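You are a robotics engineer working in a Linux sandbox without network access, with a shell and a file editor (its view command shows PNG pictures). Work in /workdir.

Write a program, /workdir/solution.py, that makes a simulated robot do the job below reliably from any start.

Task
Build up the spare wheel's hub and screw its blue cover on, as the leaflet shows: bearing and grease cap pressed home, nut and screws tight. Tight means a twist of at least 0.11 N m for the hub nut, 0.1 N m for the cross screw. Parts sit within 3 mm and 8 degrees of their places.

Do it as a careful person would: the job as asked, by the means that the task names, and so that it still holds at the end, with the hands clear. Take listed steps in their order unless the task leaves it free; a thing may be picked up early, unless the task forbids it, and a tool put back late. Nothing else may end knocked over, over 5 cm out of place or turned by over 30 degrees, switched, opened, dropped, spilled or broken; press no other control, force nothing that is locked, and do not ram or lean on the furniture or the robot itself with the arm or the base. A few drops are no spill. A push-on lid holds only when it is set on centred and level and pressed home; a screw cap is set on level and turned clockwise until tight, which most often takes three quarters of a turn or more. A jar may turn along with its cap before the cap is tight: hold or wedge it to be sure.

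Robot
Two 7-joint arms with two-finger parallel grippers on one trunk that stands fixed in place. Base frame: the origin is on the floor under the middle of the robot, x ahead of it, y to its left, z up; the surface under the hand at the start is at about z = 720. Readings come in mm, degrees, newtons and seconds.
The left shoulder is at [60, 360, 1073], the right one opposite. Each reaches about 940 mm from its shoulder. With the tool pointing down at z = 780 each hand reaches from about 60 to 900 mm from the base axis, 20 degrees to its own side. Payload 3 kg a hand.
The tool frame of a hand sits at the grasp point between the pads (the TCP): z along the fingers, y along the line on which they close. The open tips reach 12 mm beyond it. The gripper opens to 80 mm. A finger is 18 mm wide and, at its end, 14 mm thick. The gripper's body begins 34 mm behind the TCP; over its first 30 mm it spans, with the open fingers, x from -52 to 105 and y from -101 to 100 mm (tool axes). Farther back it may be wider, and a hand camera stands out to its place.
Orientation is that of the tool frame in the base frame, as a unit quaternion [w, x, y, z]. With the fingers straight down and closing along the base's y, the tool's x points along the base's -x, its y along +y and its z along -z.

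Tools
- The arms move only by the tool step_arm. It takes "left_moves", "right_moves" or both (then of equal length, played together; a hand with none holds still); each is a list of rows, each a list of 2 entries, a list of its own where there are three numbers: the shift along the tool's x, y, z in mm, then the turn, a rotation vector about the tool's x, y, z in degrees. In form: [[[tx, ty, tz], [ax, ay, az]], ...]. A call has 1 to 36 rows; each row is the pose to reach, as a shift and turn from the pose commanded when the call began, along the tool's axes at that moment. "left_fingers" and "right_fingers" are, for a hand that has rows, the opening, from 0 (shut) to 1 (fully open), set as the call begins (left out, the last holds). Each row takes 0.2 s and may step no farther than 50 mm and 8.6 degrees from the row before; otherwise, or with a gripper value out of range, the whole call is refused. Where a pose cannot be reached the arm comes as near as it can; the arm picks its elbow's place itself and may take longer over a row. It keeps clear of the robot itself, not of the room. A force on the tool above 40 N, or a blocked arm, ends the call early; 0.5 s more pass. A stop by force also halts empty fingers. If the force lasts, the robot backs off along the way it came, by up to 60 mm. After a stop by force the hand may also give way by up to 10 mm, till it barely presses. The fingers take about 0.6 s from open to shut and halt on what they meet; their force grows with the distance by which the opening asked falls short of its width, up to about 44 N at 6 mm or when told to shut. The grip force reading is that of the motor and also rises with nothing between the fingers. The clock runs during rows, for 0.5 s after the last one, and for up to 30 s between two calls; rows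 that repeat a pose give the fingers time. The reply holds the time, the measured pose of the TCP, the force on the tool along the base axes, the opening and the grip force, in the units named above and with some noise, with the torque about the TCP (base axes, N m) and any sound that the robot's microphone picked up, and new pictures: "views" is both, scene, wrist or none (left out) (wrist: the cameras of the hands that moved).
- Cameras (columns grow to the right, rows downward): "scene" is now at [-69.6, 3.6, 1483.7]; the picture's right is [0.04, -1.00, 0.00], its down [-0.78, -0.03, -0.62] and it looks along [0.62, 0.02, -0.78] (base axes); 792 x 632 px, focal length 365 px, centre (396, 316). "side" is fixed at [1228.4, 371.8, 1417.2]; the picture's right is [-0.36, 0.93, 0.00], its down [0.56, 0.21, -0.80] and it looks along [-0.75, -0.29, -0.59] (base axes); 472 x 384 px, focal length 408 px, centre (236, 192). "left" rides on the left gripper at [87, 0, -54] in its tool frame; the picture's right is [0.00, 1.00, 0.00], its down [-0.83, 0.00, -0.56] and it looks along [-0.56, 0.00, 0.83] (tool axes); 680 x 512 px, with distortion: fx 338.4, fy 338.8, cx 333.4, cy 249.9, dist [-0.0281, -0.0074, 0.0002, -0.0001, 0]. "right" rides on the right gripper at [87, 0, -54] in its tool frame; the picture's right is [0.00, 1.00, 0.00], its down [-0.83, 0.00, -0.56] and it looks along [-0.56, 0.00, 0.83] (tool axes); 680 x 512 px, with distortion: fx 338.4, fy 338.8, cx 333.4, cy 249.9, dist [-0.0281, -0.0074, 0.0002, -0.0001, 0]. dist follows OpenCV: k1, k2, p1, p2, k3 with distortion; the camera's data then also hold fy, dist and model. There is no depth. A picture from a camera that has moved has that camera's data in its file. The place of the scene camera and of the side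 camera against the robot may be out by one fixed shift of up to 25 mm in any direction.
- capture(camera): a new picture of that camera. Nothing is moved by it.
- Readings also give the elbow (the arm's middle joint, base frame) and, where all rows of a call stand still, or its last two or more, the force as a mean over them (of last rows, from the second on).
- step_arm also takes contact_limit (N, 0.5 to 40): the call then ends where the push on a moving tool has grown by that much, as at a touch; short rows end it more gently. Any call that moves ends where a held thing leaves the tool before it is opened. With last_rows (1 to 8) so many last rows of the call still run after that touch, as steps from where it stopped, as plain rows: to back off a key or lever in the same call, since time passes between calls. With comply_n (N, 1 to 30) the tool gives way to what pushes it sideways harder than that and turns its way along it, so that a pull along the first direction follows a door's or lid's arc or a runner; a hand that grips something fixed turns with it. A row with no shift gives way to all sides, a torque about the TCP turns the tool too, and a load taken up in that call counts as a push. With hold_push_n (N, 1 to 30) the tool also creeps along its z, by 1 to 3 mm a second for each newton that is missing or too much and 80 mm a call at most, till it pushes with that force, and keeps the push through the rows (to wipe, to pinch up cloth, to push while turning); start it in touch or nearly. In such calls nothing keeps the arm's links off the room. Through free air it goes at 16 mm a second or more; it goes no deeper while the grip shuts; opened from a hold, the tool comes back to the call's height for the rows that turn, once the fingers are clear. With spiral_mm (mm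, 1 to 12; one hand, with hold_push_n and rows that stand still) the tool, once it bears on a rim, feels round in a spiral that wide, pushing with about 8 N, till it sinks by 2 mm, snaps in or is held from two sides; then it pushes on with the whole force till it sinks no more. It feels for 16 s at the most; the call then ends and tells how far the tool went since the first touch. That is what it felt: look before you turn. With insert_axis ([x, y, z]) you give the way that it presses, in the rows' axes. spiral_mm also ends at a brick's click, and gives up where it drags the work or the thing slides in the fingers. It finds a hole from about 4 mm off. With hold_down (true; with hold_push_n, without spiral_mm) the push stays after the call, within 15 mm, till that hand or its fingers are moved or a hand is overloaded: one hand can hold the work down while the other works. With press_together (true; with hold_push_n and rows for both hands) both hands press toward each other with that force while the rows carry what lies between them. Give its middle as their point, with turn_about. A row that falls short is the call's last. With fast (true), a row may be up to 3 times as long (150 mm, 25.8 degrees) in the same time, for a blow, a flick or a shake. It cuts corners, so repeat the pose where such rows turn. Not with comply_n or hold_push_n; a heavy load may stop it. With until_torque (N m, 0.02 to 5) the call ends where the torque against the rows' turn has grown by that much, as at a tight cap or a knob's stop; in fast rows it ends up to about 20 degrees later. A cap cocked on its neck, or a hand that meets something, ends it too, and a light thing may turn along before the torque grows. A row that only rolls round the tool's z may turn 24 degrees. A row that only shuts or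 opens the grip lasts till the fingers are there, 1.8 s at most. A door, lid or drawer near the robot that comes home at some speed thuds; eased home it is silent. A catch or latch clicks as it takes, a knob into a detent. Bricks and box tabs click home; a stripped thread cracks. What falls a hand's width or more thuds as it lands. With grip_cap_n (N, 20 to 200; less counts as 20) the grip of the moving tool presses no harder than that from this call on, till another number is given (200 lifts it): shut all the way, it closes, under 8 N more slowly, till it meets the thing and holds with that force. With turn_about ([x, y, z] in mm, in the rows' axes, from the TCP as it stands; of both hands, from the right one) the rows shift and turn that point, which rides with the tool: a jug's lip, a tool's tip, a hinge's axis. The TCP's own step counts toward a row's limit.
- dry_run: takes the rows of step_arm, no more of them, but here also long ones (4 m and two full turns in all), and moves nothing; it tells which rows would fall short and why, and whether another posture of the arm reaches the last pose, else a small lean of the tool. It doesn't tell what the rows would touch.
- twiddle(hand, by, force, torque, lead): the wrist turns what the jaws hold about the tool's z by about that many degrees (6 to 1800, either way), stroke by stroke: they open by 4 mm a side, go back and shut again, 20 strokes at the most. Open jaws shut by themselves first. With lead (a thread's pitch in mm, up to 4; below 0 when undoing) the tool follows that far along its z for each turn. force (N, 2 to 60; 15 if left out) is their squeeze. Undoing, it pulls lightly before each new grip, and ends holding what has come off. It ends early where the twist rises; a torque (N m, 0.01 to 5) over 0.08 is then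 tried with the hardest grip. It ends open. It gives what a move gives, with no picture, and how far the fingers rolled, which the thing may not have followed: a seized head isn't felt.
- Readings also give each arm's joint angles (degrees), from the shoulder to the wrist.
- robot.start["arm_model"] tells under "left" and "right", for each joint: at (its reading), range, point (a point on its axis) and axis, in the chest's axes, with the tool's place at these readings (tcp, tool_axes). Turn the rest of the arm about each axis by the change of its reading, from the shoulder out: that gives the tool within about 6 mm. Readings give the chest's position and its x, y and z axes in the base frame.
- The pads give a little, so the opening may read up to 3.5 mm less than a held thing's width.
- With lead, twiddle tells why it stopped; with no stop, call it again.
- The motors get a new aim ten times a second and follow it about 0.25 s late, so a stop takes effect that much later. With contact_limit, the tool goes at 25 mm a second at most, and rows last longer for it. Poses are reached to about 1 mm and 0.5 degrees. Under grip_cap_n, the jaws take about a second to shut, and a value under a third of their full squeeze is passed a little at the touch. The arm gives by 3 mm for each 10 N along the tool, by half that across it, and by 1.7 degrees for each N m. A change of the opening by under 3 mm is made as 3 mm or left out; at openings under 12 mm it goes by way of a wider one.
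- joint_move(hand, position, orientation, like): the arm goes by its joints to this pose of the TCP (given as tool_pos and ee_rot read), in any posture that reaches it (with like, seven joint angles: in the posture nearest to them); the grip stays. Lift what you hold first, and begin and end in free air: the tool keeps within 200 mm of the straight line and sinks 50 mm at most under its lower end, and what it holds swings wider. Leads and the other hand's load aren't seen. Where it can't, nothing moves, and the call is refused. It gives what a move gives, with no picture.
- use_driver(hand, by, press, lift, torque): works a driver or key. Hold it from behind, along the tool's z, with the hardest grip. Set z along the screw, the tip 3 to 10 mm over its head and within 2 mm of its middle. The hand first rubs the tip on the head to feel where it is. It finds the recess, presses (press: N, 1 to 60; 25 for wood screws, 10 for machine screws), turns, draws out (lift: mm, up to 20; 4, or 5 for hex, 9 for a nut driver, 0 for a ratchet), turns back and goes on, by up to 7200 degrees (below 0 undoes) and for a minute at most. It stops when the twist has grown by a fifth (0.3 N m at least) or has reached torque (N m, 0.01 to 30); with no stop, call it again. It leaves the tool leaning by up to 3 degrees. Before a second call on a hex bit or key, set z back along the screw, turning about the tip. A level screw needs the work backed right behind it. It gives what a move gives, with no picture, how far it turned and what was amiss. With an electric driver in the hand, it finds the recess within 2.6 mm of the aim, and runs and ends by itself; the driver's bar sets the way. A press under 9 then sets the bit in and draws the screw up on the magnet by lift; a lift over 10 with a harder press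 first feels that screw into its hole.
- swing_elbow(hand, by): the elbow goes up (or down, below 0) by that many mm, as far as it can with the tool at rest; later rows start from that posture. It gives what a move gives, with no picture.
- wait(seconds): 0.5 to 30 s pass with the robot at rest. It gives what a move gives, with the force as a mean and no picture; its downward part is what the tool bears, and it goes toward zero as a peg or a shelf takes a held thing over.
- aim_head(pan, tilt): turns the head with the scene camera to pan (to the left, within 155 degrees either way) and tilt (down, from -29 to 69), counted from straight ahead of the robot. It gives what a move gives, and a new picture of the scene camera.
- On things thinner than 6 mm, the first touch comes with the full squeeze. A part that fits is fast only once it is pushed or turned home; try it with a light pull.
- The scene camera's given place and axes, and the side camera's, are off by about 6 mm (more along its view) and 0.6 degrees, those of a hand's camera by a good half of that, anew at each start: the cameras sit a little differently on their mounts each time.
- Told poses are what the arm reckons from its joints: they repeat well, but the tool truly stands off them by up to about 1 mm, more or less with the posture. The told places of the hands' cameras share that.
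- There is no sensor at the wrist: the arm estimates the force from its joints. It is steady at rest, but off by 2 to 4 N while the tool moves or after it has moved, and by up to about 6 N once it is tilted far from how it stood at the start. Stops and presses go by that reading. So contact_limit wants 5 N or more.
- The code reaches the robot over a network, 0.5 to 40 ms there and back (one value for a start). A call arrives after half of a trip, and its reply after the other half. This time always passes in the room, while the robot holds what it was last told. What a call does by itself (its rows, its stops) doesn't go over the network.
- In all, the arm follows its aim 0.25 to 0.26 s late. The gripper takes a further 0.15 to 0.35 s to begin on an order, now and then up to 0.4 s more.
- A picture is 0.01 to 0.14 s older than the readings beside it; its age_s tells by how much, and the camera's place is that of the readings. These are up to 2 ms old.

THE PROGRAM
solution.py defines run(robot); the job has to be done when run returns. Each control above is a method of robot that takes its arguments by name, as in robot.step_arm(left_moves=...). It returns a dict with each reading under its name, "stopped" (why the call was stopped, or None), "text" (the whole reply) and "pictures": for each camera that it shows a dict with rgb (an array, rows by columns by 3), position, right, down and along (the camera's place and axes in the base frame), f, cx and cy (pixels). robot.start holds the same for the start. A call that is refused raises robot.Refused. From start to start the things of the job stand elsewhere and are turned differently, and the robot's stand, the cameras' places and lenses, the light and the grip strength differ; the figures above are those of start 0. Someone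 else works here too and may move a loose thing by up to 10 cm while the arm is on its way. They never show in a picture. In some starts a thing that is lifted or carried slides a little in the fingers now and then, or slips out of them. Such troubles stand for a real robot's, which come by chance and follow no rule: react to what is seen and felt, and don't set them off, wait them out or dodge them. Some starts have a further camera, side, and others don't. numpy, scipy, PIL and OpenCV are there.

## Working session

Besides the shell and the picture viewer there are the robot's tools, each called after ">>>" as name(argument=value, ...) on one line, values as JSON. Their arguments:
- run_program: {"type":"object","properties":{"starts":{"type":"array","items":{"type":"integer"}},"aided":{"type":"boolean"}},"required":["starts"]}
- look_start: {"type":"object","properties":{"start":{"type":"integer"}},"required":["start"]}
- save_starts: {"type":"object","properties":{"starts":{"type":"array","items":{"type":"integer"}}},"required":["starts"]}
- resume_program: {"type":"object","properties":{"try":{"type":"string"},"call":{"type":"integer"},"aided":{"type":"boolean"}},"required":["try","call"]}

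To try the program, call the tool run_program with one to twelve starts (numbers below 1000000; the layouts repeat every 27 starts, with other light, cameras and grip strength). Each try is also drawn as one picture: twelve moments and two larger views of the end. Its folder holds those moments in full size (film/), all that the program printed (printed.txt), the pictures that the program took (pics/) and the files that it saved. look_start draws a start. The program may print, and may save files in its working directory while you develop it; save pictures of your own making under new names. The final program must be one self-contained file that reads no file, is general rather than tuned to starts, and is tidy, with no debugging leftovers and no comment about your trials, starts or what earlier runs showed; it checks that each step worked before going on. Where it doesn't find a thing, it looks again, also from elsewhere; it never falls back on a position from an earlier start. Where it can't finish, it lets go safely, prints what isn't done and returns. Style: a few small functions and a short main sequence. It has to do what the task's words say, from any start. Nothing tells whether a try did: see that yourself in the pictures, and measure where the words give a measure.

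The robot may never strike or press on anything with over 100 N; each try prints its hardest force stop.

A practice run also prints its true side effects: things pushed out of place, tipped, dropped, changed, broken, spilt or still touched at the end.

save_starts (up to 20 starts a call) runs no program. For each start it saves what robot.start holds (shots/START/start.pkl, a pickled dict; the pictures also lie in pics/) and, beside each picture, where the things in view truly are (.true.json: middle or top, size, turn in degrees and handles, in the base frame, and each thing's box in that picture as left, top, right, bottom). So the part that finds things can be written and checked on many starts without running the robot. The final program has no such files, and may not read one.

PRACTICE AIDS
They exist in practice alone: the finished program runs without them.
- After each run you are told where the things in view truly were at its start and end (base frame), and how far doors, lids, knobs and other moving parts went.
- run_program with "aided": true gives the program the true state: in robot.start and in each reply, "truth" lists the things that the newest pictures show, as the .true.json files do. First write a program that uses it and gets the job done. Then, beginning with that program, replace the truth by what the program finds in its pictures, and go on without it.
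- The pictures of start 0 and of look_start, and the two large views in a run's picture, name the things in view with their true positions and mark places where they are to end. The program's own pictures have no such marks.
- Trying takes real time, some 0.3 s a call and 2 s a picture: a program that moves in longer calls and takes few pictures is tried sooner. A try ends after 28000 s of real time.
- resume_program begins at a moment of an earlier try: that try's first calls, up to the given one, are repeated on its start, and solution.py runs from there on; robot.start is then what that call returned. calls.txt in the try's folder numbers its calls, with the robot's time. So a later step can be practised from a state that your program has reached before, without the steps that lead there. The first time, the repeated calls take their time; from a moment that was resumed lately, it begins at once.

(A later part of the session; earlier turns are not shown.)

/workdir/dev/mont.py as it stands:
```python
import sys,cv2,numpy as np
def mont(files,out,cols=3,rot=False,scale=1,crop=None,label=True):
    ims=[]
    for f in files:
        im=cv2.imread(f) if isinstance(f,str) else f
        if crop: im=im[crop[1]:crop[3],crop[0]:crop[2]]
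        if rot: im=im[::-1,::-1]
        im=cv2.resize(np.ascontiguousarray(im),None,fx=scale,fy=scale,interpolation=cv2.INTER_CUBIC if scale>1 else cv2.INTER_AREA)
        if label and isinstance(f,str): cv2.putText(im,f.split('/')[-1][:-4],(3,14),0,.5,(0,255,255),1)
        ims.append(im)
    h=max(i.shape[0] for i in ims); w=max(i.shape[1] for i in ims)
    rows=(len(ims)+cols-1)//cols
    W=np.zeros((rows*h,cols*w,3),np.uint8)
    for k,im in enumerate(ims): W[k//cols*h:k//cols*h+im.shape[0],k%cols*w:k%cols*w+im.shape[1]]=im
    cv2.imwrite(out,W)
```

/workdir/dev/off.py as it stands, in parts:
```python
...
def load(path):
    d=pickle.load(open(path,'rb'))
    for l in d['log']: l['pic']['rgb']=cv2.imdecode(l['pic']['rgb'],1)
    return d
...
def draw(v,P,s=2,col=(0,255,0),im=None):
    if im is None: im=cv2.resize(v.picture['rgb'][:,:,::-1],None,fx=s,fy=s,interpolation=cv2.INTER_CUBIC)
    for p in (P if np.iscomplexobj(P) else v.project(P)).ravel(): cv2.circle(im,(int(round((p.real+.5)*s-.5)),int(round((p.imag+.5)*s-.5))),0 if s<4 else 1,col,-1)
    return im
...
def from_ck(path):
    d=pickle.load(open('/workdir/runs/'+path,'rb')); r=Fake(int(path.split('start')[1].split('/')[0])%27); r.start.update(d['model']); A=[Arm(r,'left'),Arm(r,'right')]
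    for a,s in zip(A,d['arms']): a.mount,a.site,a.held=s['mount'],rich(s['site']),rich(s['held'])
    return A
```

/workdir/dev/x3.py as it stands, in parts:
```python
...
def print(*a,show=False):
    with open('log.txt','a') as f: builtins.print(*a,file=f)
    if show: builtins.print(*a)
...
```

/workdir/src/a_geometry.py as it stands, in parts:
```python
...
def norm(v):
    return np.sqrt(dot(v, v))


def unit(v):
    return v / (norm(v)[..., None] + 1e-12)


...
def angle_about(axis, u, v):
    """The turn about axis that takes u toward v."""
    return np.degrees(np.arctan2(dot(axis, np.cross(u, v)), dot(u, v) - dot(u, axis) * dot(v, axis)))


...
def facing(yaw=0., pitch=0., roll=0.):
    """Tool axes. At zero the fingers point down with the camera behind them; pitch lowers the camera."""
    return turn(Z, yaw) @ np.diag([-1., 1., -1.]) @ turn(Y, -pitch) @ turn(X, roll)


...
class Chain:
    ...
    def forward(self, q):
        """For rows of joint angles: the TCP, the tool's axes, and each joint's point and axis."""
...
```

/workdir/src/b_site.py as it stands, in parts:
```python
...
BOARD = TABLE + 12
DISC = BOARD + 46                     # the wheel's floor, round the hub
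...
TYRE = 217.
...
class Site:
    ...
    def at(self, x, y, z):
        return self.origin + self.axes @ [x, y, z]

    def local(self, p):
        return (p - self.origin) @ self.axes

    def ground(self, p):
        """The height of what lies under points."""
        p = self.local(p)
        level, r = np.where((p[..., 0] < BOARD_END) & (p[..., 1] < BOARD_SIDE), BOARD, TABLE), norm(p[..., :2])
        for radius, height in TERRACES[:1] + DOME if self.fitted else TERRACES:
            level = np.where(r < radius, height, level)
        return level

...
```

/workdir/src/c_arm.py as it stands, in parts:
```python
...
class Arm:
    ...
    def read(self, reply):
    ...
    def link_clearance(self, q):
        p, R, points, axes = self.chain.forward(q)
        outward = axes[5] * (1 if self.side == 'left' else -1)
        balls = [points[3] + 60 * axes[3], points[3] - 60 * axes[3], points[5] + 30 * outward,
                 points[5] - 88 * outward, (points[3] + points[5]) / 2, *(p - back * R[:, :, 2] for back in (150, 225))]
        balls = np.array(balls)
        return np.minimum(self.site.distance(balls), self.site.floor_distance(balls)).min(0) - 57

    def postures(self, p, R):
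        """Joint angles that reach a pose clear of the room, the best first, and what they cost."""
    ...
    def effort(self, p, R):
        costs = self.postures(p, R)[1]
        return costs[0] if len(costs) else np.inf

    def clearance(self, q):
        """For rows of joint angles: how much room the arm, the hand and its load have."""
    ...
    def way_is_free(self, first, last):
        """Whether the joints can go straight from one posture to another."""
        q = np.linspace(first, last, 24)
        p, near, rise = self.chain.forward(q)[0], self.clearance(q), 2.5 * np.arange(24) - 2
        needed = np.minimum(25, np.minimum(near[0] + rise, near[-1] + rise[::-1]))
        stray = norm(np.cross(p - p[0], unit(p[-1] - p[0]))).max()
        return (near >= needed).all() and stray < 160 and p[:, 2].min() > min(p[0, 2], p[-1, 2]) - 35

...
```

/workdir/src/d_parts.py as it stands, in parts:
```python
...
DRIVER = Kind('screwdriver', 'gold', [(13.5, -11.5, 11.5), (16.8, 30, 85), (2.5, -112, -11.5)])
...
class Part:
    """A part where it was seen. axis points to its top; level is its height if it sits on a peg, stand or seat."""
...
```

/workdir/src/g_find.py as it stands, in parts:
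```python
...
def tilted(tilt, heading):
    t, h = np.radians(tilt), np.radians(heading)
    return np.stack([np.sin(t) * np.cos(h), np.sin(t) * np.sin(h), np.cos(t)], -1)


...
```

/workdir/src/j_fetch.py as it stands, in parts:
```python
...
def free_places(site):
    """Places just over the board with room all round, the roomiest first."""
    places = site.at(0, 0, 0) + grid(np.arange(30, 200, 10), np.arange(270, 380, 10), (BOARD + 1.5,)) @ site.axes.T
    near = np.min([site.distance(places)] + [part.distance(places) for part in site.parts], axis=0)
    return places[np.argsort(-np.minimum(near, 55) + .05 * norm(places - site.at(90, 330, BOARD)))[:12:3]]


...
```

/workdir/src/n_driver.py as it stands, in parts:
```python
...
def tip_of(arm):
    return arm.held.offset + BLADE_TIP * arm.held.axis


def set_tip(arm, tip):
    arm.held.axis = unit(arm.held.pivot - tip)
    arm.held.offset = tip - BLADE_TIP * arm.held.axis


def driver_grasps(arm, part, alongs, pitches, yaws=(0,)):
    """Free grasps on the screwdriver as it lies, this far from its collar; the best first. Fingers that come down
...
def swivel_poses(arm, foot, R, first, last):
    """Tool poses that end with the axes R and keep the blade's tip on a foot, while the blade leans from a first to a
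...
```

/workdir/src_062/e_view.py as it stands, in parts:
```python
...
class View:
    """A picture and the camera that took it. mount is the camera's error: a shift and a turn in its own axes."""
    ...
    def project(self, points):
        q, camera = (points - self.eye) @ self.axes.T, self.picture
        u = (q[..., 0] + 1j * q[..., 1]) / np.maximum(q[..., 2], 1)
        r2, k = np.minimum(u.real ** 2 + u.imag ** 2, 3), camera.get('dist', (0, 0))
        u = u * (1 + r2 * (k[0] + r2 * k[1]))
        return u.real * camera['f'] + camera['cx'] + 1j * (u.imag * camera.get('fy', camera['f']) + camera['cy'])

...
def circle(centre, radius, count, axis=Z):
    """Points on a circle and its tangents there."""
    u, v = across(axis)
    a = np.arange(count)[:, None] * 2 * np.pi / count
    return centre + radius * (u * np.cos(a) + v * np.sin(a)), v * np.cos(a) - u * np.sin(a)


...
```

```bash
cd /workdir; export OMP_NUM_THREADS=1 OPENBLAS_NUM_THREADS=1; cat > dev/q28.py <<'E'
exec(open('/workdir/dev/off.py').read())
L,R=from_ck('063_start22/ck_15.pkl'); S=L.site
q=np.array([[-43.4, 18.1, 40.3, 149.5, -23.1, 18.4, -72.7]])
p,Rr,pts,ax=L.chain.forward(q); print(p,[S.local(x[0]).round() for x in pts],L.link_clearance(q)); print(L.chain.low,L.chain.high)
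home=Part(DRIVER,S.at(-101,306,744.3),tilted(86.5,-90)); S.driver_home=home; S.parts=[]
g=next(driver_grasps(L,home,(60,56),(0,10,20))); print('take pitch',angle_about(g.R[:,1],g.R[:,2],-Z), L.postures(g.p,g.R)[0][0])
L.held=g; set_tip(L,np.array([4,0,176.])); L.opening=32
for pitch in (0,10,20):
  for gr in islice(driver_grasps(L,home,(60,),(pitch,)),1):
    foot = gr.p + gr.R @ (gr.pivot - norm(tip_of(L) - L.held.pivot) * gr.axis)
    foot[2], last = S.ground(foot) + 2, angle_about(Y, Z, -gr.axis)
    poses = swivel_poses(L, foot, gr.R, last - 57, last - 1.8)
    print('pitch',pitch)
    for p,Rr in poses:
        qq,c=L.postures(p,Rr)
        print(S.local(p).round(),Rr[:,2].round(2),Rr[:,0].round(2), qq[0].round() if len(qq) else None, c[:1].round(1), len(qq))
E
python dev/q28.py
```

```text
[[488.  332.9 811.5]] [array([-528.,  294., 1073.]), array([-528.,  294., 1073.]), array([-456.,  362., 1373.]), array([-376.,  364., 1354.]), array([-183.,  310., 1016.]), array([-183.,  310., 1016.]), array([-99., 275., 911.])] [5.3]
[-164.  -99. -164.    6. -164.  -33. -209.] [164.  99. 164. 174. 164. 179. 119.]
take pitch 9.999999999980366 [  -1.6   24.8    9.6  145.8   35.1   10.3 -117.5]
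pitch 0
[-146.  320.  903.] [ 0.2  0.5 -0.8] [-0.1  0.9  0.5] [  5. -10.  -4. 161. -66.  32. -28.] [1.5] 30
[-141.  332.  882.] [ 0.2  0.5 -0.8] [-0.1  0.9  0.5] [ -3.  -5.   1. 159. -72.  29. -23.] [1.5] 17
[-139.  319.  874.] [ 0.2  0.4 -0.9] [-0.1  0.9  0.4] [  4.  -4.  -6. 159. -71.  26. -23.] [1.5] 22
[-136.  307.  865.] [ 0.2  0.4 -0.9] [-0.1  0.9  0.3] [ -0.  -2.  -3. 158. -71.  22. -23.] [1.4] 24
[-134.  296.  856.] [ 0.2  0.3 -0.9] [-0.1  0.9  0.3] [ 52.   1. -55. 158. -71.  17. -23.] [2.9] 50
[-131.  286.  845.] [ 0.2  0.2 -0.9] [-0.1  1.   0.2] [  6.   4. -10. 157. -73.  13. -22.] [1.4] 96
[-128.  277.  833.] [ 0.2  0.2 -0.9] [-0.1  1.   0.2] [-10.   7.   5. 155. -77.  10. -18.] [1.5] 138
[-124.  269.  821.] [ 0.3  0.1 -1. ] [-0.   1.   0.1] [-21.  11.  14. 153. -83.   8. -14.] [2.5] 154
[-121.  262.  808.] [ 0.3  0.1 -1. ] [-0.   1.   0.1] [  22.   15.   -6.  159.   38.   -9. -112.] [3.7] 174
[-117.  256.  795.] [ 0.3  0.  -1. ] [-0.  1.  0.] [  62.   26.  -40.  147.   98.   10. -161.] [3.6] 198
[-114.  252.  781.] [ 0.3  0.  -1. ] [-0.  1.  0.] [  9.  20.  -0. 158.   9. -14. -90.] [3.5] 189
[-110.  249.  767.] [ 0.3  0.  -1. ] [-0.  1.  0.] [ 10.  24.  -1. 157.   6. -15. -88.] [3.5] 180
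[-106.  246.  752.] [ 0.3  0.  -1. ] [-0.  1.  0.] [ 10.  27.  -2. 155.   5. -17. -86.] [3.5] 172
pitch 10
[-101.  320.  909.] [-0.   0.5 -0.9] [-0.   0.9  0.5] [-30.  -1.  34. 148. -41.  44. -53.] [0.9] 5
[-101.  332.  887.] [-0.   0.5 -0.9] [-0.   0.9  0.5] [ -9.   2.  10. 148. -46.  41. -50.] [0.4] 8
[-101.  320.  879.] [-0.   0.4 -0.9] [-0.   0.9  0.4] [ 19.   3. -17. 148. -40.  37. -54.] [0.4] 11
[-101.  308.  870.] [-0.   0.3 -0.9] [-0.   0.9  0.3] [ -6.   3.   7. 149. -36.  33. -58.] [0.2] 17
[-101.  297.  860.] [-0.   0.2 -1. ] [-0.   1.   0.2] [  7.   5.  -5. 150. -28.  29. -64.] [0.1] 32
[-101.  287.  849.] [-0.   0.1 -1. ] [-0.   1.   0.1] [  2.   6.  -1. 150. -21.  25. -70.] [0.1] 43
[-101.  278.  837.] [-0.   0.1 -1. ] [-0.   1.   0.1] [  4.   8.  -2. 151. -10.  21. -78.] [0.] 47
[-101.  270.  825.] [ 0. -0. -1.] [-0.  1. -0.] [  2.  10.   1. 151.   2.  19. -89.] [0.] 46
[-101.  263.  811.] [ 0.  -0.1 -1. ] [-0.   1.  -0.1] [   3.   13.    2.  150.   18.   17. -102.] [0.1] 42
[-101.  257.  797.] [ 0.  -0.2 -1. ] [-0.   1.  -0.2] [  -1.   16.    7.  149.   30.   17. -113.] [0.2] 37
[-101.  252.  783.] [ 0.  -0.2 -1. ] [-0.   1.  -0.2] [  -3.   19.    9.  148.   30.   14. -113.] [0.2] 39
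[-101.  249.  768.] [ 0.  -0.2 -1. ] [-0.   1.  -0.2] [  -5.   22.   11.  147.   30.   12. -113.] [0.2] 40
[-101.  247.  753.] [ 0.  -0.2 -1. ] [-0.   1.  -0.2] [  -3.   24.   11.  146.   33.   10. -116.] [0.3] 50
pitch 20
[-101.  320.  909.] [-0.   0.5 -0.9] [-0.   0.9  0.5] [-30.  -1.  34. 148. -41.  44. -53.] [0.9] 5
[-101.  332.  887.] [-0.   0.5 -0.9] [-0.   0.9  0.5] [ -9.   2.  10. 148. -46.  41. -50.] [0.4] 8
[-101.  320.  879.] [-0.   0.4 -0.9] [-0.   0.9  0.4] [ 17.   2. -15. 149. -39.  36. -56.] [0.4] 11
[-101.  308.  870.] [-0.   0.3 -1. ] [-0.   1.   0.3] [  5.   3.  -5. 150. -31.  31. -62.] [0.2] 18
[-101.  297.  860.] [-0.   0.2 -1. ] [-0.   1.   0.2] [ -2.   4.   2. 151. -22.  27. -70.] [0.1] 32
[-101.  287.  849.] [-0.   0.1 -1. ] [-0.   1.   0.1] [ -1.   6.   2. 151. -10.  23. -80.] [0.] 40
[-101.  278.  837.] [ 0. -0. -1.] [-0.  1. -0.] [ -0.   8.   3. 151.   6.  21. -94.] [0.] 41
[-101.  270.  825.] [ 0.  -0.1 -1. ] [-0.   1.  -0.1] [  -0.   11.    4.  150.   23.   20. -108.] [0.1] 37
[-101.  263.  811.] [ 0.  -0.2 -1. ] [-0.   1.  -0.2] [  -3.   13.    7.  148.   38.   22. -122.] [0.3] 29
[-101.  258.  797.] [ 0.  -0.3 -0.9] [-0.   0.9 -0.3] [  -5.   16.    8.  146.   48.   24. -132.] [0.5] 23
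[-101.  253.  783.] [ 0.  -0.3 -0.9] [-0.   0.9 -0.3] [  -6.   19.   10.  145.   50.   22. -134.] [0.5] 21
[-101.  250.  768.] [ 0.  -0.3 -0.9] [-0.   0.9 -0.3] [  -4.   22.    9.  144.   54.   21. -137.] [0.6] 20
[-101.  248.  753.] [ 0.  -0.3 -0.9] [-0.   0.9 -0.3] [  -6.   25.   12.  143.   55.   19. -138.] [0.7] 21
```

```bash
cd /workdir; export OMP_NUM_THREADS=1 OPENBLAS_NUM_THREADS=1; grep -n -B6 -A1 "found no way" runs/06[23]_start*/log.txt | grep -v CHECK | cut -c1-200 | sed 's/runs\///; s/log.txt//' | head -60; sed -n 905,925p runs/063_start19/calls.txt
```

```text
062_start10/-163-stroke 2157 t 1260.9 [363.2  91.3 836.4] F [ 0.8 -0.6  0.6] M [-0.45 -0.06 -0.14] op 9.3 | 
062_start10/-164-DONE run screw 4 down t 1262.9 [([73.1, 73.1, 815.9], 0, 170.0), ([-73.9, -73.9, 815.9], 0, -151.0), ([-73.9, 73.1, 815.9], 0, -130.0)]
062_start10/-166-  again t 1270.7 True screwdriver(-99,311|86|1.55) err [  0.  -13.3  -2.7]/0 0.62 0.00 [-0.6  0.5]
062_start10/-167-  grip screwdriver sq 1 pitch 9 w 33.5 t 1277.9 [337.2 417.6 751.9] F [0.8 1.4 0.1] M [-0.25  0.25 -0.12] op 33.0 | 
062_start10/-168-  point down (np.float64(1.9257114755347553), np.float64(52.5))
062_start10/:169:REFUSED it found no way there; nothing moved [676. 477. 911.] [ 12.  22. -23. 123. -54.  19.  94.]
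062_start10/-170-swivel t 1300.8 [570.2 339.  952.2] F [0.2 4.5 0. ] M [-0.03 -0.04 -0.08] op 32.6 | 
--
062_start15/-87-screw in 0.6 t 716.2 [509.6  43.6 839.1] F [-2.1  1.1 -0.2] M [-0.15 -0.35  0.1 ] op 9.4 | stopped in row 12 (left hand): the force on the tool changed by as much as was as
062_start15/-88-DONE put screw 1 in t 718.7 [([73.8, -73.3, 822.0], 0, -67.0)]
062_start15/-90-  again t 726.5 True screw(-40,342|80|1.25) err [ 0.6 -0.4  0.6]/80 1.02 0.00 [-0.1  0.1]
062_start15/-91-  grip screw sq 1 pitch 30 w 10.6 t 735.2 [384.1 458.8 747.8] F [-0.7  1.2 -0.2] M [-0.14 -0.19  0.2 ] op 9.4 | 
062_start15/-92-  set down screw True [  1. 280. 759.]
062_start15/:93:REFUSED it found no way there; nothing moved [438. 396. 791.] [-18.  29.   3. 128.  22.  71.  13.]
062_start15/:94:REFUSED it found no way there; nothing moved [438. 396. 791.] [ 16.  34. -31. 126.  37.  79.   1.]
062_start15/-95-  again t 758.9 True screw(-5,274|0|1.00) err [ 0.8  0.6 -0. ]/0 0.85 0.00 [-0.9  0.6]
--
062_start15/-175-stroke 2221 t 1411.9 [363.4  41.7 836.5] F [ 3.1 -2.5 -1.5] M [-0.01 -0.1   0.15] op 9.4 | 
062_start15/-176-DONE run screw 4 down t 1414.6 [([-73.2, -73.3, 816.0], 0, -151.0), ([73.9, 73.7, 816.0], 0, 132.0), ([-73.1, 73.7, 816.0], 0, -179.0)]
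062_start15/-178-  again t 1423.2 True screwdriver(-99,311|86|1.54) err [  0.7 -13.1  -2.7]/0 0.62 0.00 [-0.1  0.7]
062_start15/-179-  grip screwdriver sq 1 pitch 9 w 33.5 t 1434.5 [338.  367.8 751.4] F [-0.8  2.3 -1.2] M [-0.34 -0.11  0.17] op 32.9 | 
062_start15/-180-  point down (np.float64(1.2530669865579442), np.float64(52.5))
062_start15/:181:REFUSED it found no way there; nothing moved [677. 427. 910.] [ 22.  22. -27. 123. -50.  21.  96.]
062_start15/-182-swivel t 1458.7 [571.9 291.3 953.5] F [ 3.4  3.5 -0.3] M [ 0.25 -0.31  0.24] op 31.4 | 
062_start15/:183:the left arm found no way: trying again
062_start15/-184-  head [ 73.62 -73.02 827.  ]
--
062_start17/-165-  look_for ['screwdriver'] [-100.  311.  744.] ['screwdriver(-100,311|86|1.21) err [  0.7 -13.6  -2.7]/0']
062_start17/-166-  again t 1282.3 False screwdriver(-99,311|86|1.56) err [  1.1 -14.   -2.7]/0 0.45 0.00 [-0.5  0.4]
062_start17/-167-the screwdriver lies elsewhere: trying again
062_start17/-168-  again t 1295.1 True screwdriver(-100,311|86|1.21) err [  0.6 -13.7  -2.7]/0 0.48 0.00 [-0.1 -0.1]
062_start17/-169-  grip screwdriver sq 1 pitch 9 w 33.5 t 1301.1 [338.1 317.  751.6] F [-1.4  1.  -0.7] M [-0.14 -0.03  0.07] op 32.9 | 
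062_start17/-170-  point down (np.float64(1.3612021350624308), np.float64(52.5))
062_start17/:171:REFUSED it found no way there; nothing moved [678. 377. 911.] [ 33.  23. -34. 123. -44.  23.  96.]
062_start17/-172-swivel t 1324.1 [571.7 239.4 952.6] F [2.5 2.7 0. ] M [ 0.14 -0.53  0.18] op 31.6 | 
--
062_start6/-73-  POSTURE [-62. -46.  55. 136.  37.  77. 114.] [ -8. -10.   4.  -1.   8.   7.  -7.] None
062_start6/-74-  POSTURE [  17.    2.   -7.  169.   37.   19. -116.] [-11.   0.  11.   0.  -1.  -0.   1.] None
062_start6/-75-  again t 610.4 True screwdriver(-99,311|87|1.58) err [  1.3 -13.   -2.7]/0 0.60 0.00 [ 0.4 -0. ]
062_start6/-76-  grip screwdriver sq 1 pitch 9 w 33.5 t 619.2 [338.1 317.8 751.3] F [0.5 0.3 1. ] M [-0.14  0.04 -0.05] op 32.9 | 
062_start6/-77-  point down (np.float64(1.9976967929332536), np.float64(52.5))
062_start6/:78:REFUSED it found no way there; nothing moved [677. 337. 961.] [ 39.  17. -34. 122. -42.  31.  94.]
062_start6/-79-swivel t 645.9 [571.5 239.8 952.4] F [6.8 3.7 1.3] M [ 0.09 -0.12  0.02] op 31.6 | 
--
062_start8/-89-  look_for ['screw'] [-62. 337. 737.] ['screw(-61,337|80|1.40) err [-0.4 -0.3  0.6]/80']
062_start8/-90-  again t 737.9 False screw(-62,337|80|1.36) err [-0.5 -0.8  0.6]/80 0.65 0.00 [ 0.3 -0.6]
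062_start8/-91-the screw lies elsewhere: trying again
062_start8/-92-  again t 749.0 True screw(-61,337|80|1.40) err [-0.2 -0.7  0.6]/80 0.59 0.00 [ 0.5 -1. ]
062_start8/-93-  grip screw sq 1 pitch 30 w 10.6 t 757.6 [363.1 403.8 747.6] F [ 5.2 -0.4 13.4] M [-0.24  0.22  0.1 ] op 9.5 | 
062_start8/-94-  set down screw True [  1. 280. 758.]
062_start8/:95:REFUSED it found no way there; nothing moved [475. 325. 900.] [ 12.  -4.  -7. 153.  -1.  31.   6.]
062_start8/-96-  POSTURE [  7.  -4.  -2. 153.  -0.  31. -65.] [ 8. -0. -8.  0. -1. -0.  1.] None
--
062_start8/-212-  look_for ['screwdriver'] [-98. 312. 743.] ['screwdriver(-97,310|86|1.22) err [  0.4 -14.   -6. ]/22']
062_start8/-213-  again t 1675.7 False screwdriver(-97,312|93|1.19) err [ -0.4 -12.9  -4.2]/22 0.20 0.00 [ 1.8 -8.2]
062_start8/-214-the screwdriver lies elsewhere: trying again
062_start8/-215-  again t 1687.4 True screwdriver(-97,310|86|1.22) err [  0.3 -14.6  -6. ]/22 0.38 0.00 [-0.2 -1.6]
062_start8/-216-  grip screwdriver sq 1 pitch 9 w 33.5 t 1693.8 [349.3 317.2 747.6] F [-0.3  0.3  0.1] M [ 0.06 -0.13  0.03] op 32.8 | 
062_start8/-217-  point down (np.float64(1.3326384326816667), np.float64(52.5))
062_start8/:218:the left arm found no way: trying again
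905 1418.8 s capture
906 1420.5 s step_arm
907 1421.2 s step_arm
908 1421.9 s step_arm
909 1424.0 s step_arm
910 1424.7 s step_arm
911 1425.4 s step_arm
912 1426.2 s step_arm
913 1426.9 s step_arm
914 1428.2 s step_arm
915 1429.3 s step_arm
916 1430.2 s step_arm
917 1434.2 s joint_move
918 1438.9 s joint_move
919 1440.4 s step_arm
920 1448.5 s step_arm
921 1449.6 s step_arm
922 1453.7 s joint_move
923 1454.7 s joint_move
924 1456.2 s joint_move
925 1456.2 s capture
```

```bash
cd /workdir; export OMP_NUM_THREADS=1 OPENBLAS_NUM_THREADS=1; cat > dev/q29.py <<'E'
exec(open('/workdir/dev/off.py').read())
L,R=from_ck('063_start19/ck_20.pkl'); S=L.site
home=[p for p in S.parts if p.kind is DRIVER][0]; S.parts=[]
g=next(driver_grasps(L,home,(60,56),(0,10,20))); L.held=g; L.opening=31.5
heading=52.5; foot = S.at(0, 0, DISC - 4) + (TYRE + 2.5) * tilted(90, heading)
poses = swivel_poses(L, foot, facing(heading), 62, 0)
for p,Rr in poses[::3]: 
    q,c=L.postures(p,Rr); print(p,q[:1],c[:1])
p,Rr=poses[-1]; p=np.array([571.5,288.7,952.]); L.p,L.R=p,Rr
pivot=g.pivot; set_tip(L, pivot + unit((foot - p) @ Rr - pivot) * norm(tip_of(L) - pivot)); print(tip_of(L))
L.p=p+25*tilted(80,heading)
qs,c=L.postures(L.p,L.R); L.q=qs[0]; print(qs[::4],c[::4])
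place, Rr = free_places(S)[0] * [1, 1, 0] + BOARD * Z, facing(angle_about(Z, Y, L.R[:, 1]))
goal=place + 30 * Z - Rr @ tip_of(L); print(S.local(place),goal)
gq,c=L.postures(goal,Rr); print(gq[:31:6],c[:31:6])
if len(gq): print(L.clearance(np.array([L.q,gq[0]])), L.clearance(np.linspace(L.q,gq[0],24)), L.way_is_free(L.q,gq[0]))
for yaw in range(-90,91,15): print(yaw, L.effort(goal,facing(yaw)))
E
python dev/q29.py
```

```text
[676.8 427.2 870.7] [[ 24.6  28.3 -31.2 122.5 -50.2  16.1  98.5]] [1.3]
[652.1 395.  887.7] [[  4.   19.5  -6.7 125.9 -45.8  24.6  91. ]] [0.4]
[629.5 365.5 922.5] [[ -0.1  13.    0.8 127.8 -18.9  33.1  68.5]] [0.1]
[601.7 329.3 944.6] [[  7.8   8.9  -4.6 127.5   1.   43.6  55. ]] [0.]
[570.8 289.1 952.1] [[ -0.1   4.1   8.  132.7  -0.8  43.2  61. ]] [0.]
[  0.1   0.8 178.1]
[[  6.6   5.7  -1.  129.9   0.1  44.5  58. ]
 [ 33.8   6.4 -28.4 129.8   4.3  44.6  55. ]
 [ 52.1   8.3 -46.9 129.7   8.6  44.9  52. ]
 [ 63.1  10.7 -58.1 129.6  12.8  45.4  49. ]
 [ 70.   13.5 -65.2 129.4  17.   46.2  46. ]
 [ 74.6  16.5 -70.  129.1  21.3  47.1  43. ]
 [-66.4  19.5  73.3 128.8 -25.3  48.3  76. ]] [0.  0.4 1.1 1.8 2.3 2.8 3.3]
[ 90. 340. 732.] [527.8 454.6 940.1]
[[ 35.8  -0.5 -47.2 140.6  -0.6  39.7  41.5]] [1.1]
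[23.7  7.5] [23.7 23.2 22.7 22.2 21.8 21.4 21.  20.6 20.2 19.8 19.3 18.8 18.3 17.7 17.  16.3 15.5 14.6 13.7 12.6 11.5 10.3  8.9  7.5] False
-90 1.0405279279386375
-75 1.0427245525910334
-60 1.0469813109972392
-45 1.0530352602211466
-30 1.0604941708631082
-15 1.068857530288467
0 1.077548274925671
15 1.0859539002499858
30 1.0934737459699104
45 1.0995676775217882
60 1.1038005939259232
75 1.1058774939891685
90 1.1056651990679995
```

```bash
cd /workdir; grep -h -E "^driven|  back" runs/063_start{4,9,18,19,20,21}/log.txt | sed -E 's/ +/ /g; s/t [0-9.]+ \[[^]]*\]//' | cut -c1-150 | head -70; grep -l -E "leant|blocked" runs/0[456]*_start*/log.txt | tr '\n' ' '
```

```text
driven [ 0.23 -0.64 -3.53]  F [ 1.3 0.3 -0.6] M [ 0.13 -0.2 0.17] op 32.6 | turned: 95.0 ; stopped: the twist has grown
driven [ 0.74 0.13 -3.7 ]  F [ 0.4 -1.2 2.7] M [ 0.37 -0.25 0.03] op 32.6 | turned: 21.0 ; stopped: the twist has grown
driven [ 1.97 -2.1 -4.61]  F [ 0.4 -1.6 -1.3] M [ 0.39 -0.06 0.24] op 33.1 | turned: 198.0 ; stopped: the twist has grown
driven [ 0.89 -1.31 -5.01]  F [-0.1 0. 2.4] M [-0.05 -0.02 0.06] op 31.7 | turned: 148.0 ; stopped: the twist has grown
driven [ 0.61 1.22 -3.1 ]  F [ 1.5 -1.2 -0.8] M [ 0.14 0.21 -0.15] op 32.1 | turned: 69.0 ; stopped: the twist has grown
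driven [ 1.1 -0.35 -3.4 ]  F [ 1.9 -0.9 0.9] M [ 0.01 0.16 -0.03] op 32.2 | turned: 0.0 ; stopped: the twist has grown
driven [ 0.92 1.71 -3.79]  F [1.7 1. 0.7] M [-0.09 0.2 -0.01] op 32.8 | turned: 0.0 ; stopped: the twist has grown
driven [ 0.54 0.66 -3.79]  F [-1.2 -1.8 -1.4] M [0.22 0.01 0.1 ] op 33.0 | turned: 65.0 ; stopped: the twist has grown
driven [ 0.86 1.14 -3.6 ]  F [0.7 0.3 4.2] M [0.12 0.62 0.16] op 32.3 | turned: 82.0 ; stopped: the twist has grown
driven [ 0.61 1.23 -3.6 ]  F [2.8 0.1 0.2] M [0.19 0.24 0.34] op 32.8 | turned: 68.0 ; stopped: the twist has grown
 back  F [2.5 0.5 0. ] M [0.17 0.3 0.18] op 32.8 | 
driven [ 1.5 -0.41 -4.09]  F [-0.2 -0.3 2.1] M [0.24 0.45 0.13] op 33.2 | turned: 5.0 ; stopped: the twist has grown
driven [ 0.07 0.69 -3.69]  F [-0.1 0.8 3.7] M [0.16 0.18 0.14] op 33.4 | turned: 5.0 ; stopped: the twist has grown
driven [ 1.6 -11.94 -6.5 ]  F [-1.4 1.4 5.7] M [ 0.05 0.1 -0.3 ] op 31.4 | turned: 156.0 ; stopped: the bit has left its recess
 back  F [-2.5 1.6 0.5] M [ 0.09 -0.23 -0.25] op 31.4 | 
 back  F [-1.7 1.7 2. ] M [ 0.2 -0.06 -0.23] op 31.4 | 
driven [ 0.51 -2.26 -5.13]  F [-0.6 1. -1.5] M [-0.29 -0.22 -0.26] op 32.1 | turned: 0.0 ; stopped: the twist has grown
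 back  F [-0.9 1.7 -1.7] M [-0.41 -0.23 -0.3 ] op 32.1 | 
 back  F [-0.7 0.8 -1.4] M [-0.21 -0.05 -0.29] op 32.1 | 
 back  F [-1.3 1.3 0.5] M [-0.16 -0.05 -0.45] op 31.9 | 
 back  F [-2.9 2.4 2.1] M [-0.05 0.16 -0.55] op 31.5 | 
 back  F [-0.9 -0.1 -2.1] M [-0.41 -0.12 -0.9 ] op 31.4 | 
 back  F [-2.6 0.9 -0.2] M [-0.1 -0.17 -1.03] op 31.4 | 
 back  F [-3. 1.8 1.5] M [ 0.18 0.01 -0.91] op 31.4 | 
 back  F [-0.1 -0.3 -5.3] M [ 0.15 -0.3 -0.88] op 31.4 | 
driven [-0.34 2.64 -3.6 ]  F [-1.1 1.2 1.2] M [-0.05 -0.16 -0.13] op 32.1 | turned: 84.0 ; stopped: the twist has grown
driven [-0.01 -0.44 -3.49]  F [2.1 1.2 0.5] M [-0.03 0.17 -0.12] op 32.4 | turned: 5.0 ; stopped: the twist has grown
driven [ 0.5 0.19 -4. ]  F [1.6 0.1 0.4] M [ 0.19 0.18 -0.2 ] op 32.9 | turned: 111.0 ; stopped: the twist has grown
driven [ 0.48 1.15 -4.1 ]  F [0.7 2.4 0.2] M [-0.03 -0.13 -0.09] op 33.5 | turned: 147.0 ; stopped: the twist has grown
driven [-0.99 -1.69 -3.64]  F [-1.8 0.4 1.1] M [0.06 0.23 0.14] op 32.9 | turned: 35.0 ; stopped: the twist has grown
driven [ 1.04 -1.96 -3.49]  F [0.1 0.3 1.7] M [ 0.21 0.47 -0.09] op 33.4 | turned: 5.0 ; stopped: the twist has grown
driven [-0.5 1.94 -4.21]  F [ 0.1 1.3 -0.3] M [0.22 0.21 0. ] op 33.6 | turned: 98.0 ; stopped: the twist has grown
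driven [ 0.8 0.61 -4.14]  F [-1.5 0.6 3.4] M [0.21 0.12 0.06] op 33.4 | turned: 69.0 ; stopped: the twist has grown
runs/050_start0/log.txt runs/050_start3/log.txt runs/050_start4/log.txt runs/050_start6/log.txt runs/051_start0/log.txt runs/053_start3/log.txt runs/063_start22/log.txt 
```

```bash
cd /workdir; export OMP_NUM_THREADS=1 OPENBLAS_NUM_THREADS=1; sed -n 141,159p runs/063_start22/log.txt | cut -c1-200; cat > dev/q30.py <<'E'
exec(open('/workdir/dev/off.py').read())
L,R=from_ck('063_start22/ck_15.pkl'); S=L.site
d=load('/workdir/runs/063_start22/data.pkl'); P=S.at(68,200.5,736); ims=[]
for l in d['log']:
    T=[t for t in l['truth'] or [] if t['name']=='cross screw' and norm(np.array(t['centre'])-P)<4]
    if not T: continue
    v=View(l['pic'],l['mount'],l['opening']); px=v.project(P); e=S.local(v.eye)
    if not(40<px.real<640 and 40<px.imag<470) or norm(e[:2])<215: continue
    print(l['n'],l['tag'],e.round(),px.round())
    if len(ims)<12:
        im=draw(v,np.r_[circle(S.at(0,0,732),217,200)[0]],4); im=draw(v,circle(S.at(0,0,732),200,200)[0],4,(0,0,255),im)
        x,y=int(px.real*4),int(px.imag*4); im=im[y-150:y+150,x-150:x+150]; ims.append((255*(im/255.)**.7).astype(np.uint8))
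cv2.imwrite('/tmp/a.png',np.concatenate([np.concatenate((ims+[ims[0]*0]*12)[i:i+4],1) for i in (0,4,8)]))
E
python dev/q30.py | head -30
```

```text
STOP call 769 stopped (left hand): the held thing left the tool; the commanded pose is now the left [617.6, 344.5, 858.4] [1.6, -0.2, -1.1] [16.3, 22.0, -12.4, 123.8, -13.8, 37.9, -69.6] set_down>lowe
a part slipped out: trying again
  look_for ['screw'] [ 30. 278. 842.] ['screw(19,337|80|1.28) err [0.  0.8 0.6]/81']
  again t 1156.4 True screw(19,337|80|1.28) err [-0.3  1.1  0.6]/81 1.44 1.33 [-0.8  0.8]
  grip screw sq 0 pitch 0 w 23.0 t 1167.6 [607.  401.8 745.7] F [-0.3  0.4  0.4] M [-0.23 -0.05  0.16] op 21.1 | 
  set down screw False [ 81. 329. 747.]
  look_for ['screw'] [ 80. 330. 736.] ['screw(80,328|80|1.45) err [-0.8  0.4  0.6]/81']
  again t 1193.7 True screw(80,328|80|1.45) err [-0.5  0.6  0.6]/81 0.87 0.00 [0.8 0.5]
  grip screw sq 1 pitch 25 w 10.6 t 1200.6 [672.1 387.4 747.5] F [ 1.2 -0.4  1.5] M [-0.09 -0.04  0.14] op 9.5 | 
  set down screw False [ 88. 330. 749.]
  look_for ['screw'] [ 80. 330. 736.] ['screw(79,329|80|1.45) err [-1.   0.5  0.6]/81']
  again t 1240.4 True screw(79,329|80|1.45) err [-1.1  0.2  0.6]/81 0.75 0.00 [-0.2 -0.6]
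  grip screw sq 1 pitch 30 w 10.6 t 1247.4 [678.6 395.4 748.2] F [0.7 1.8 0.9] M [-0.21  0.02 -0.02] op 9.5 | 
  set down screw True [  2. 281. 759.]
  again t 1271.3 True screw(-5,273|0|1.00) err [-0.4  1.7 -0. ]/0 0.93 0.00 [-0.1 -0. ]
  grip screw sq 1 pitch 0 w 10.6 t 1280.4 [582.8 342.5 759.7] F [ 0.1  0.8 -0.4] M [-0.13  0.09 -0.12] op 9.5 | 
  hole [ 0.18 -0.89  0.  ] 0.47058823529411764
screw in 0.2 t 1293.2 [661.5 141.5 838.4] F [ 0.9  0.6 -1.1] M [0.01 0.08 0.02] op 9.5 | stopped in row 12 (left hand): the force on the tool changed by as much as was asked; the 
DONE put screw 3 in t 1295.8 [([-73.7, 73.3, 822.0], 0, 2.0), ([73.3, 72.3, 822.0], 0, 164.0), ([73.3, -74.7, 822.0], 0, -93.0)]
90 parts [ 90. 322. 904.] (119+312j)
97 again [-61. 387. 862.] (303+417j)
104 again [ -4. 363. 861.] (458+359j)
108 for [ 14. 275. 884.] (146+285j)
109 for [ 14. 275. 884.] (146+285j)
110 again [-67. 338. 847.] (68+344j)
111 for [ 64. 326. 885.] (57+147j)
112 for [ 64. 333. 885.] (50+271j)
114 for [ 65. 326. 885.] (58+146j)
115 for [ 64. 333. 885.] (52+271j)
116 again [206. 330. 799.] (611+261j)
117 again [ -4. 363. 862.] (458+359j)
124 rake [ 19. 255. 962.] (300+144j)
125 other [  18.  256. 1008.] (307+131j)
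126 other [ 10. 372. 990.] (194+212j)
127 other [  9. 371. 972.] (188+224j)
128 driver [  9. 371. 972.] (188+224j)
129 for [ 146.  262. 1005.] (340+82j)
130 for [ 102.  212. 1014.] (312+86j)
138 for [-171.  262.  948.] (94+335j)
139 for [-170.  362.  948.] (340+452j)
140 for [-76. 395. 948.] (583+327j)
142 parts [ 20. 299. 905.] (115+177j)
143 parts [119. 299. 904.] (115+204j)
157 other [154. 369. 993.] (451+234j)
158 other [150. 371. 974.] (459+246j)
159 driver [150. 371. 975.] (459+246j)
162 for [-172.  263.  949.] (94+337j)
163 for [-170.  362.  948.] (340+453j)
164 for [-77. 395. 949.] (584+328j)
```

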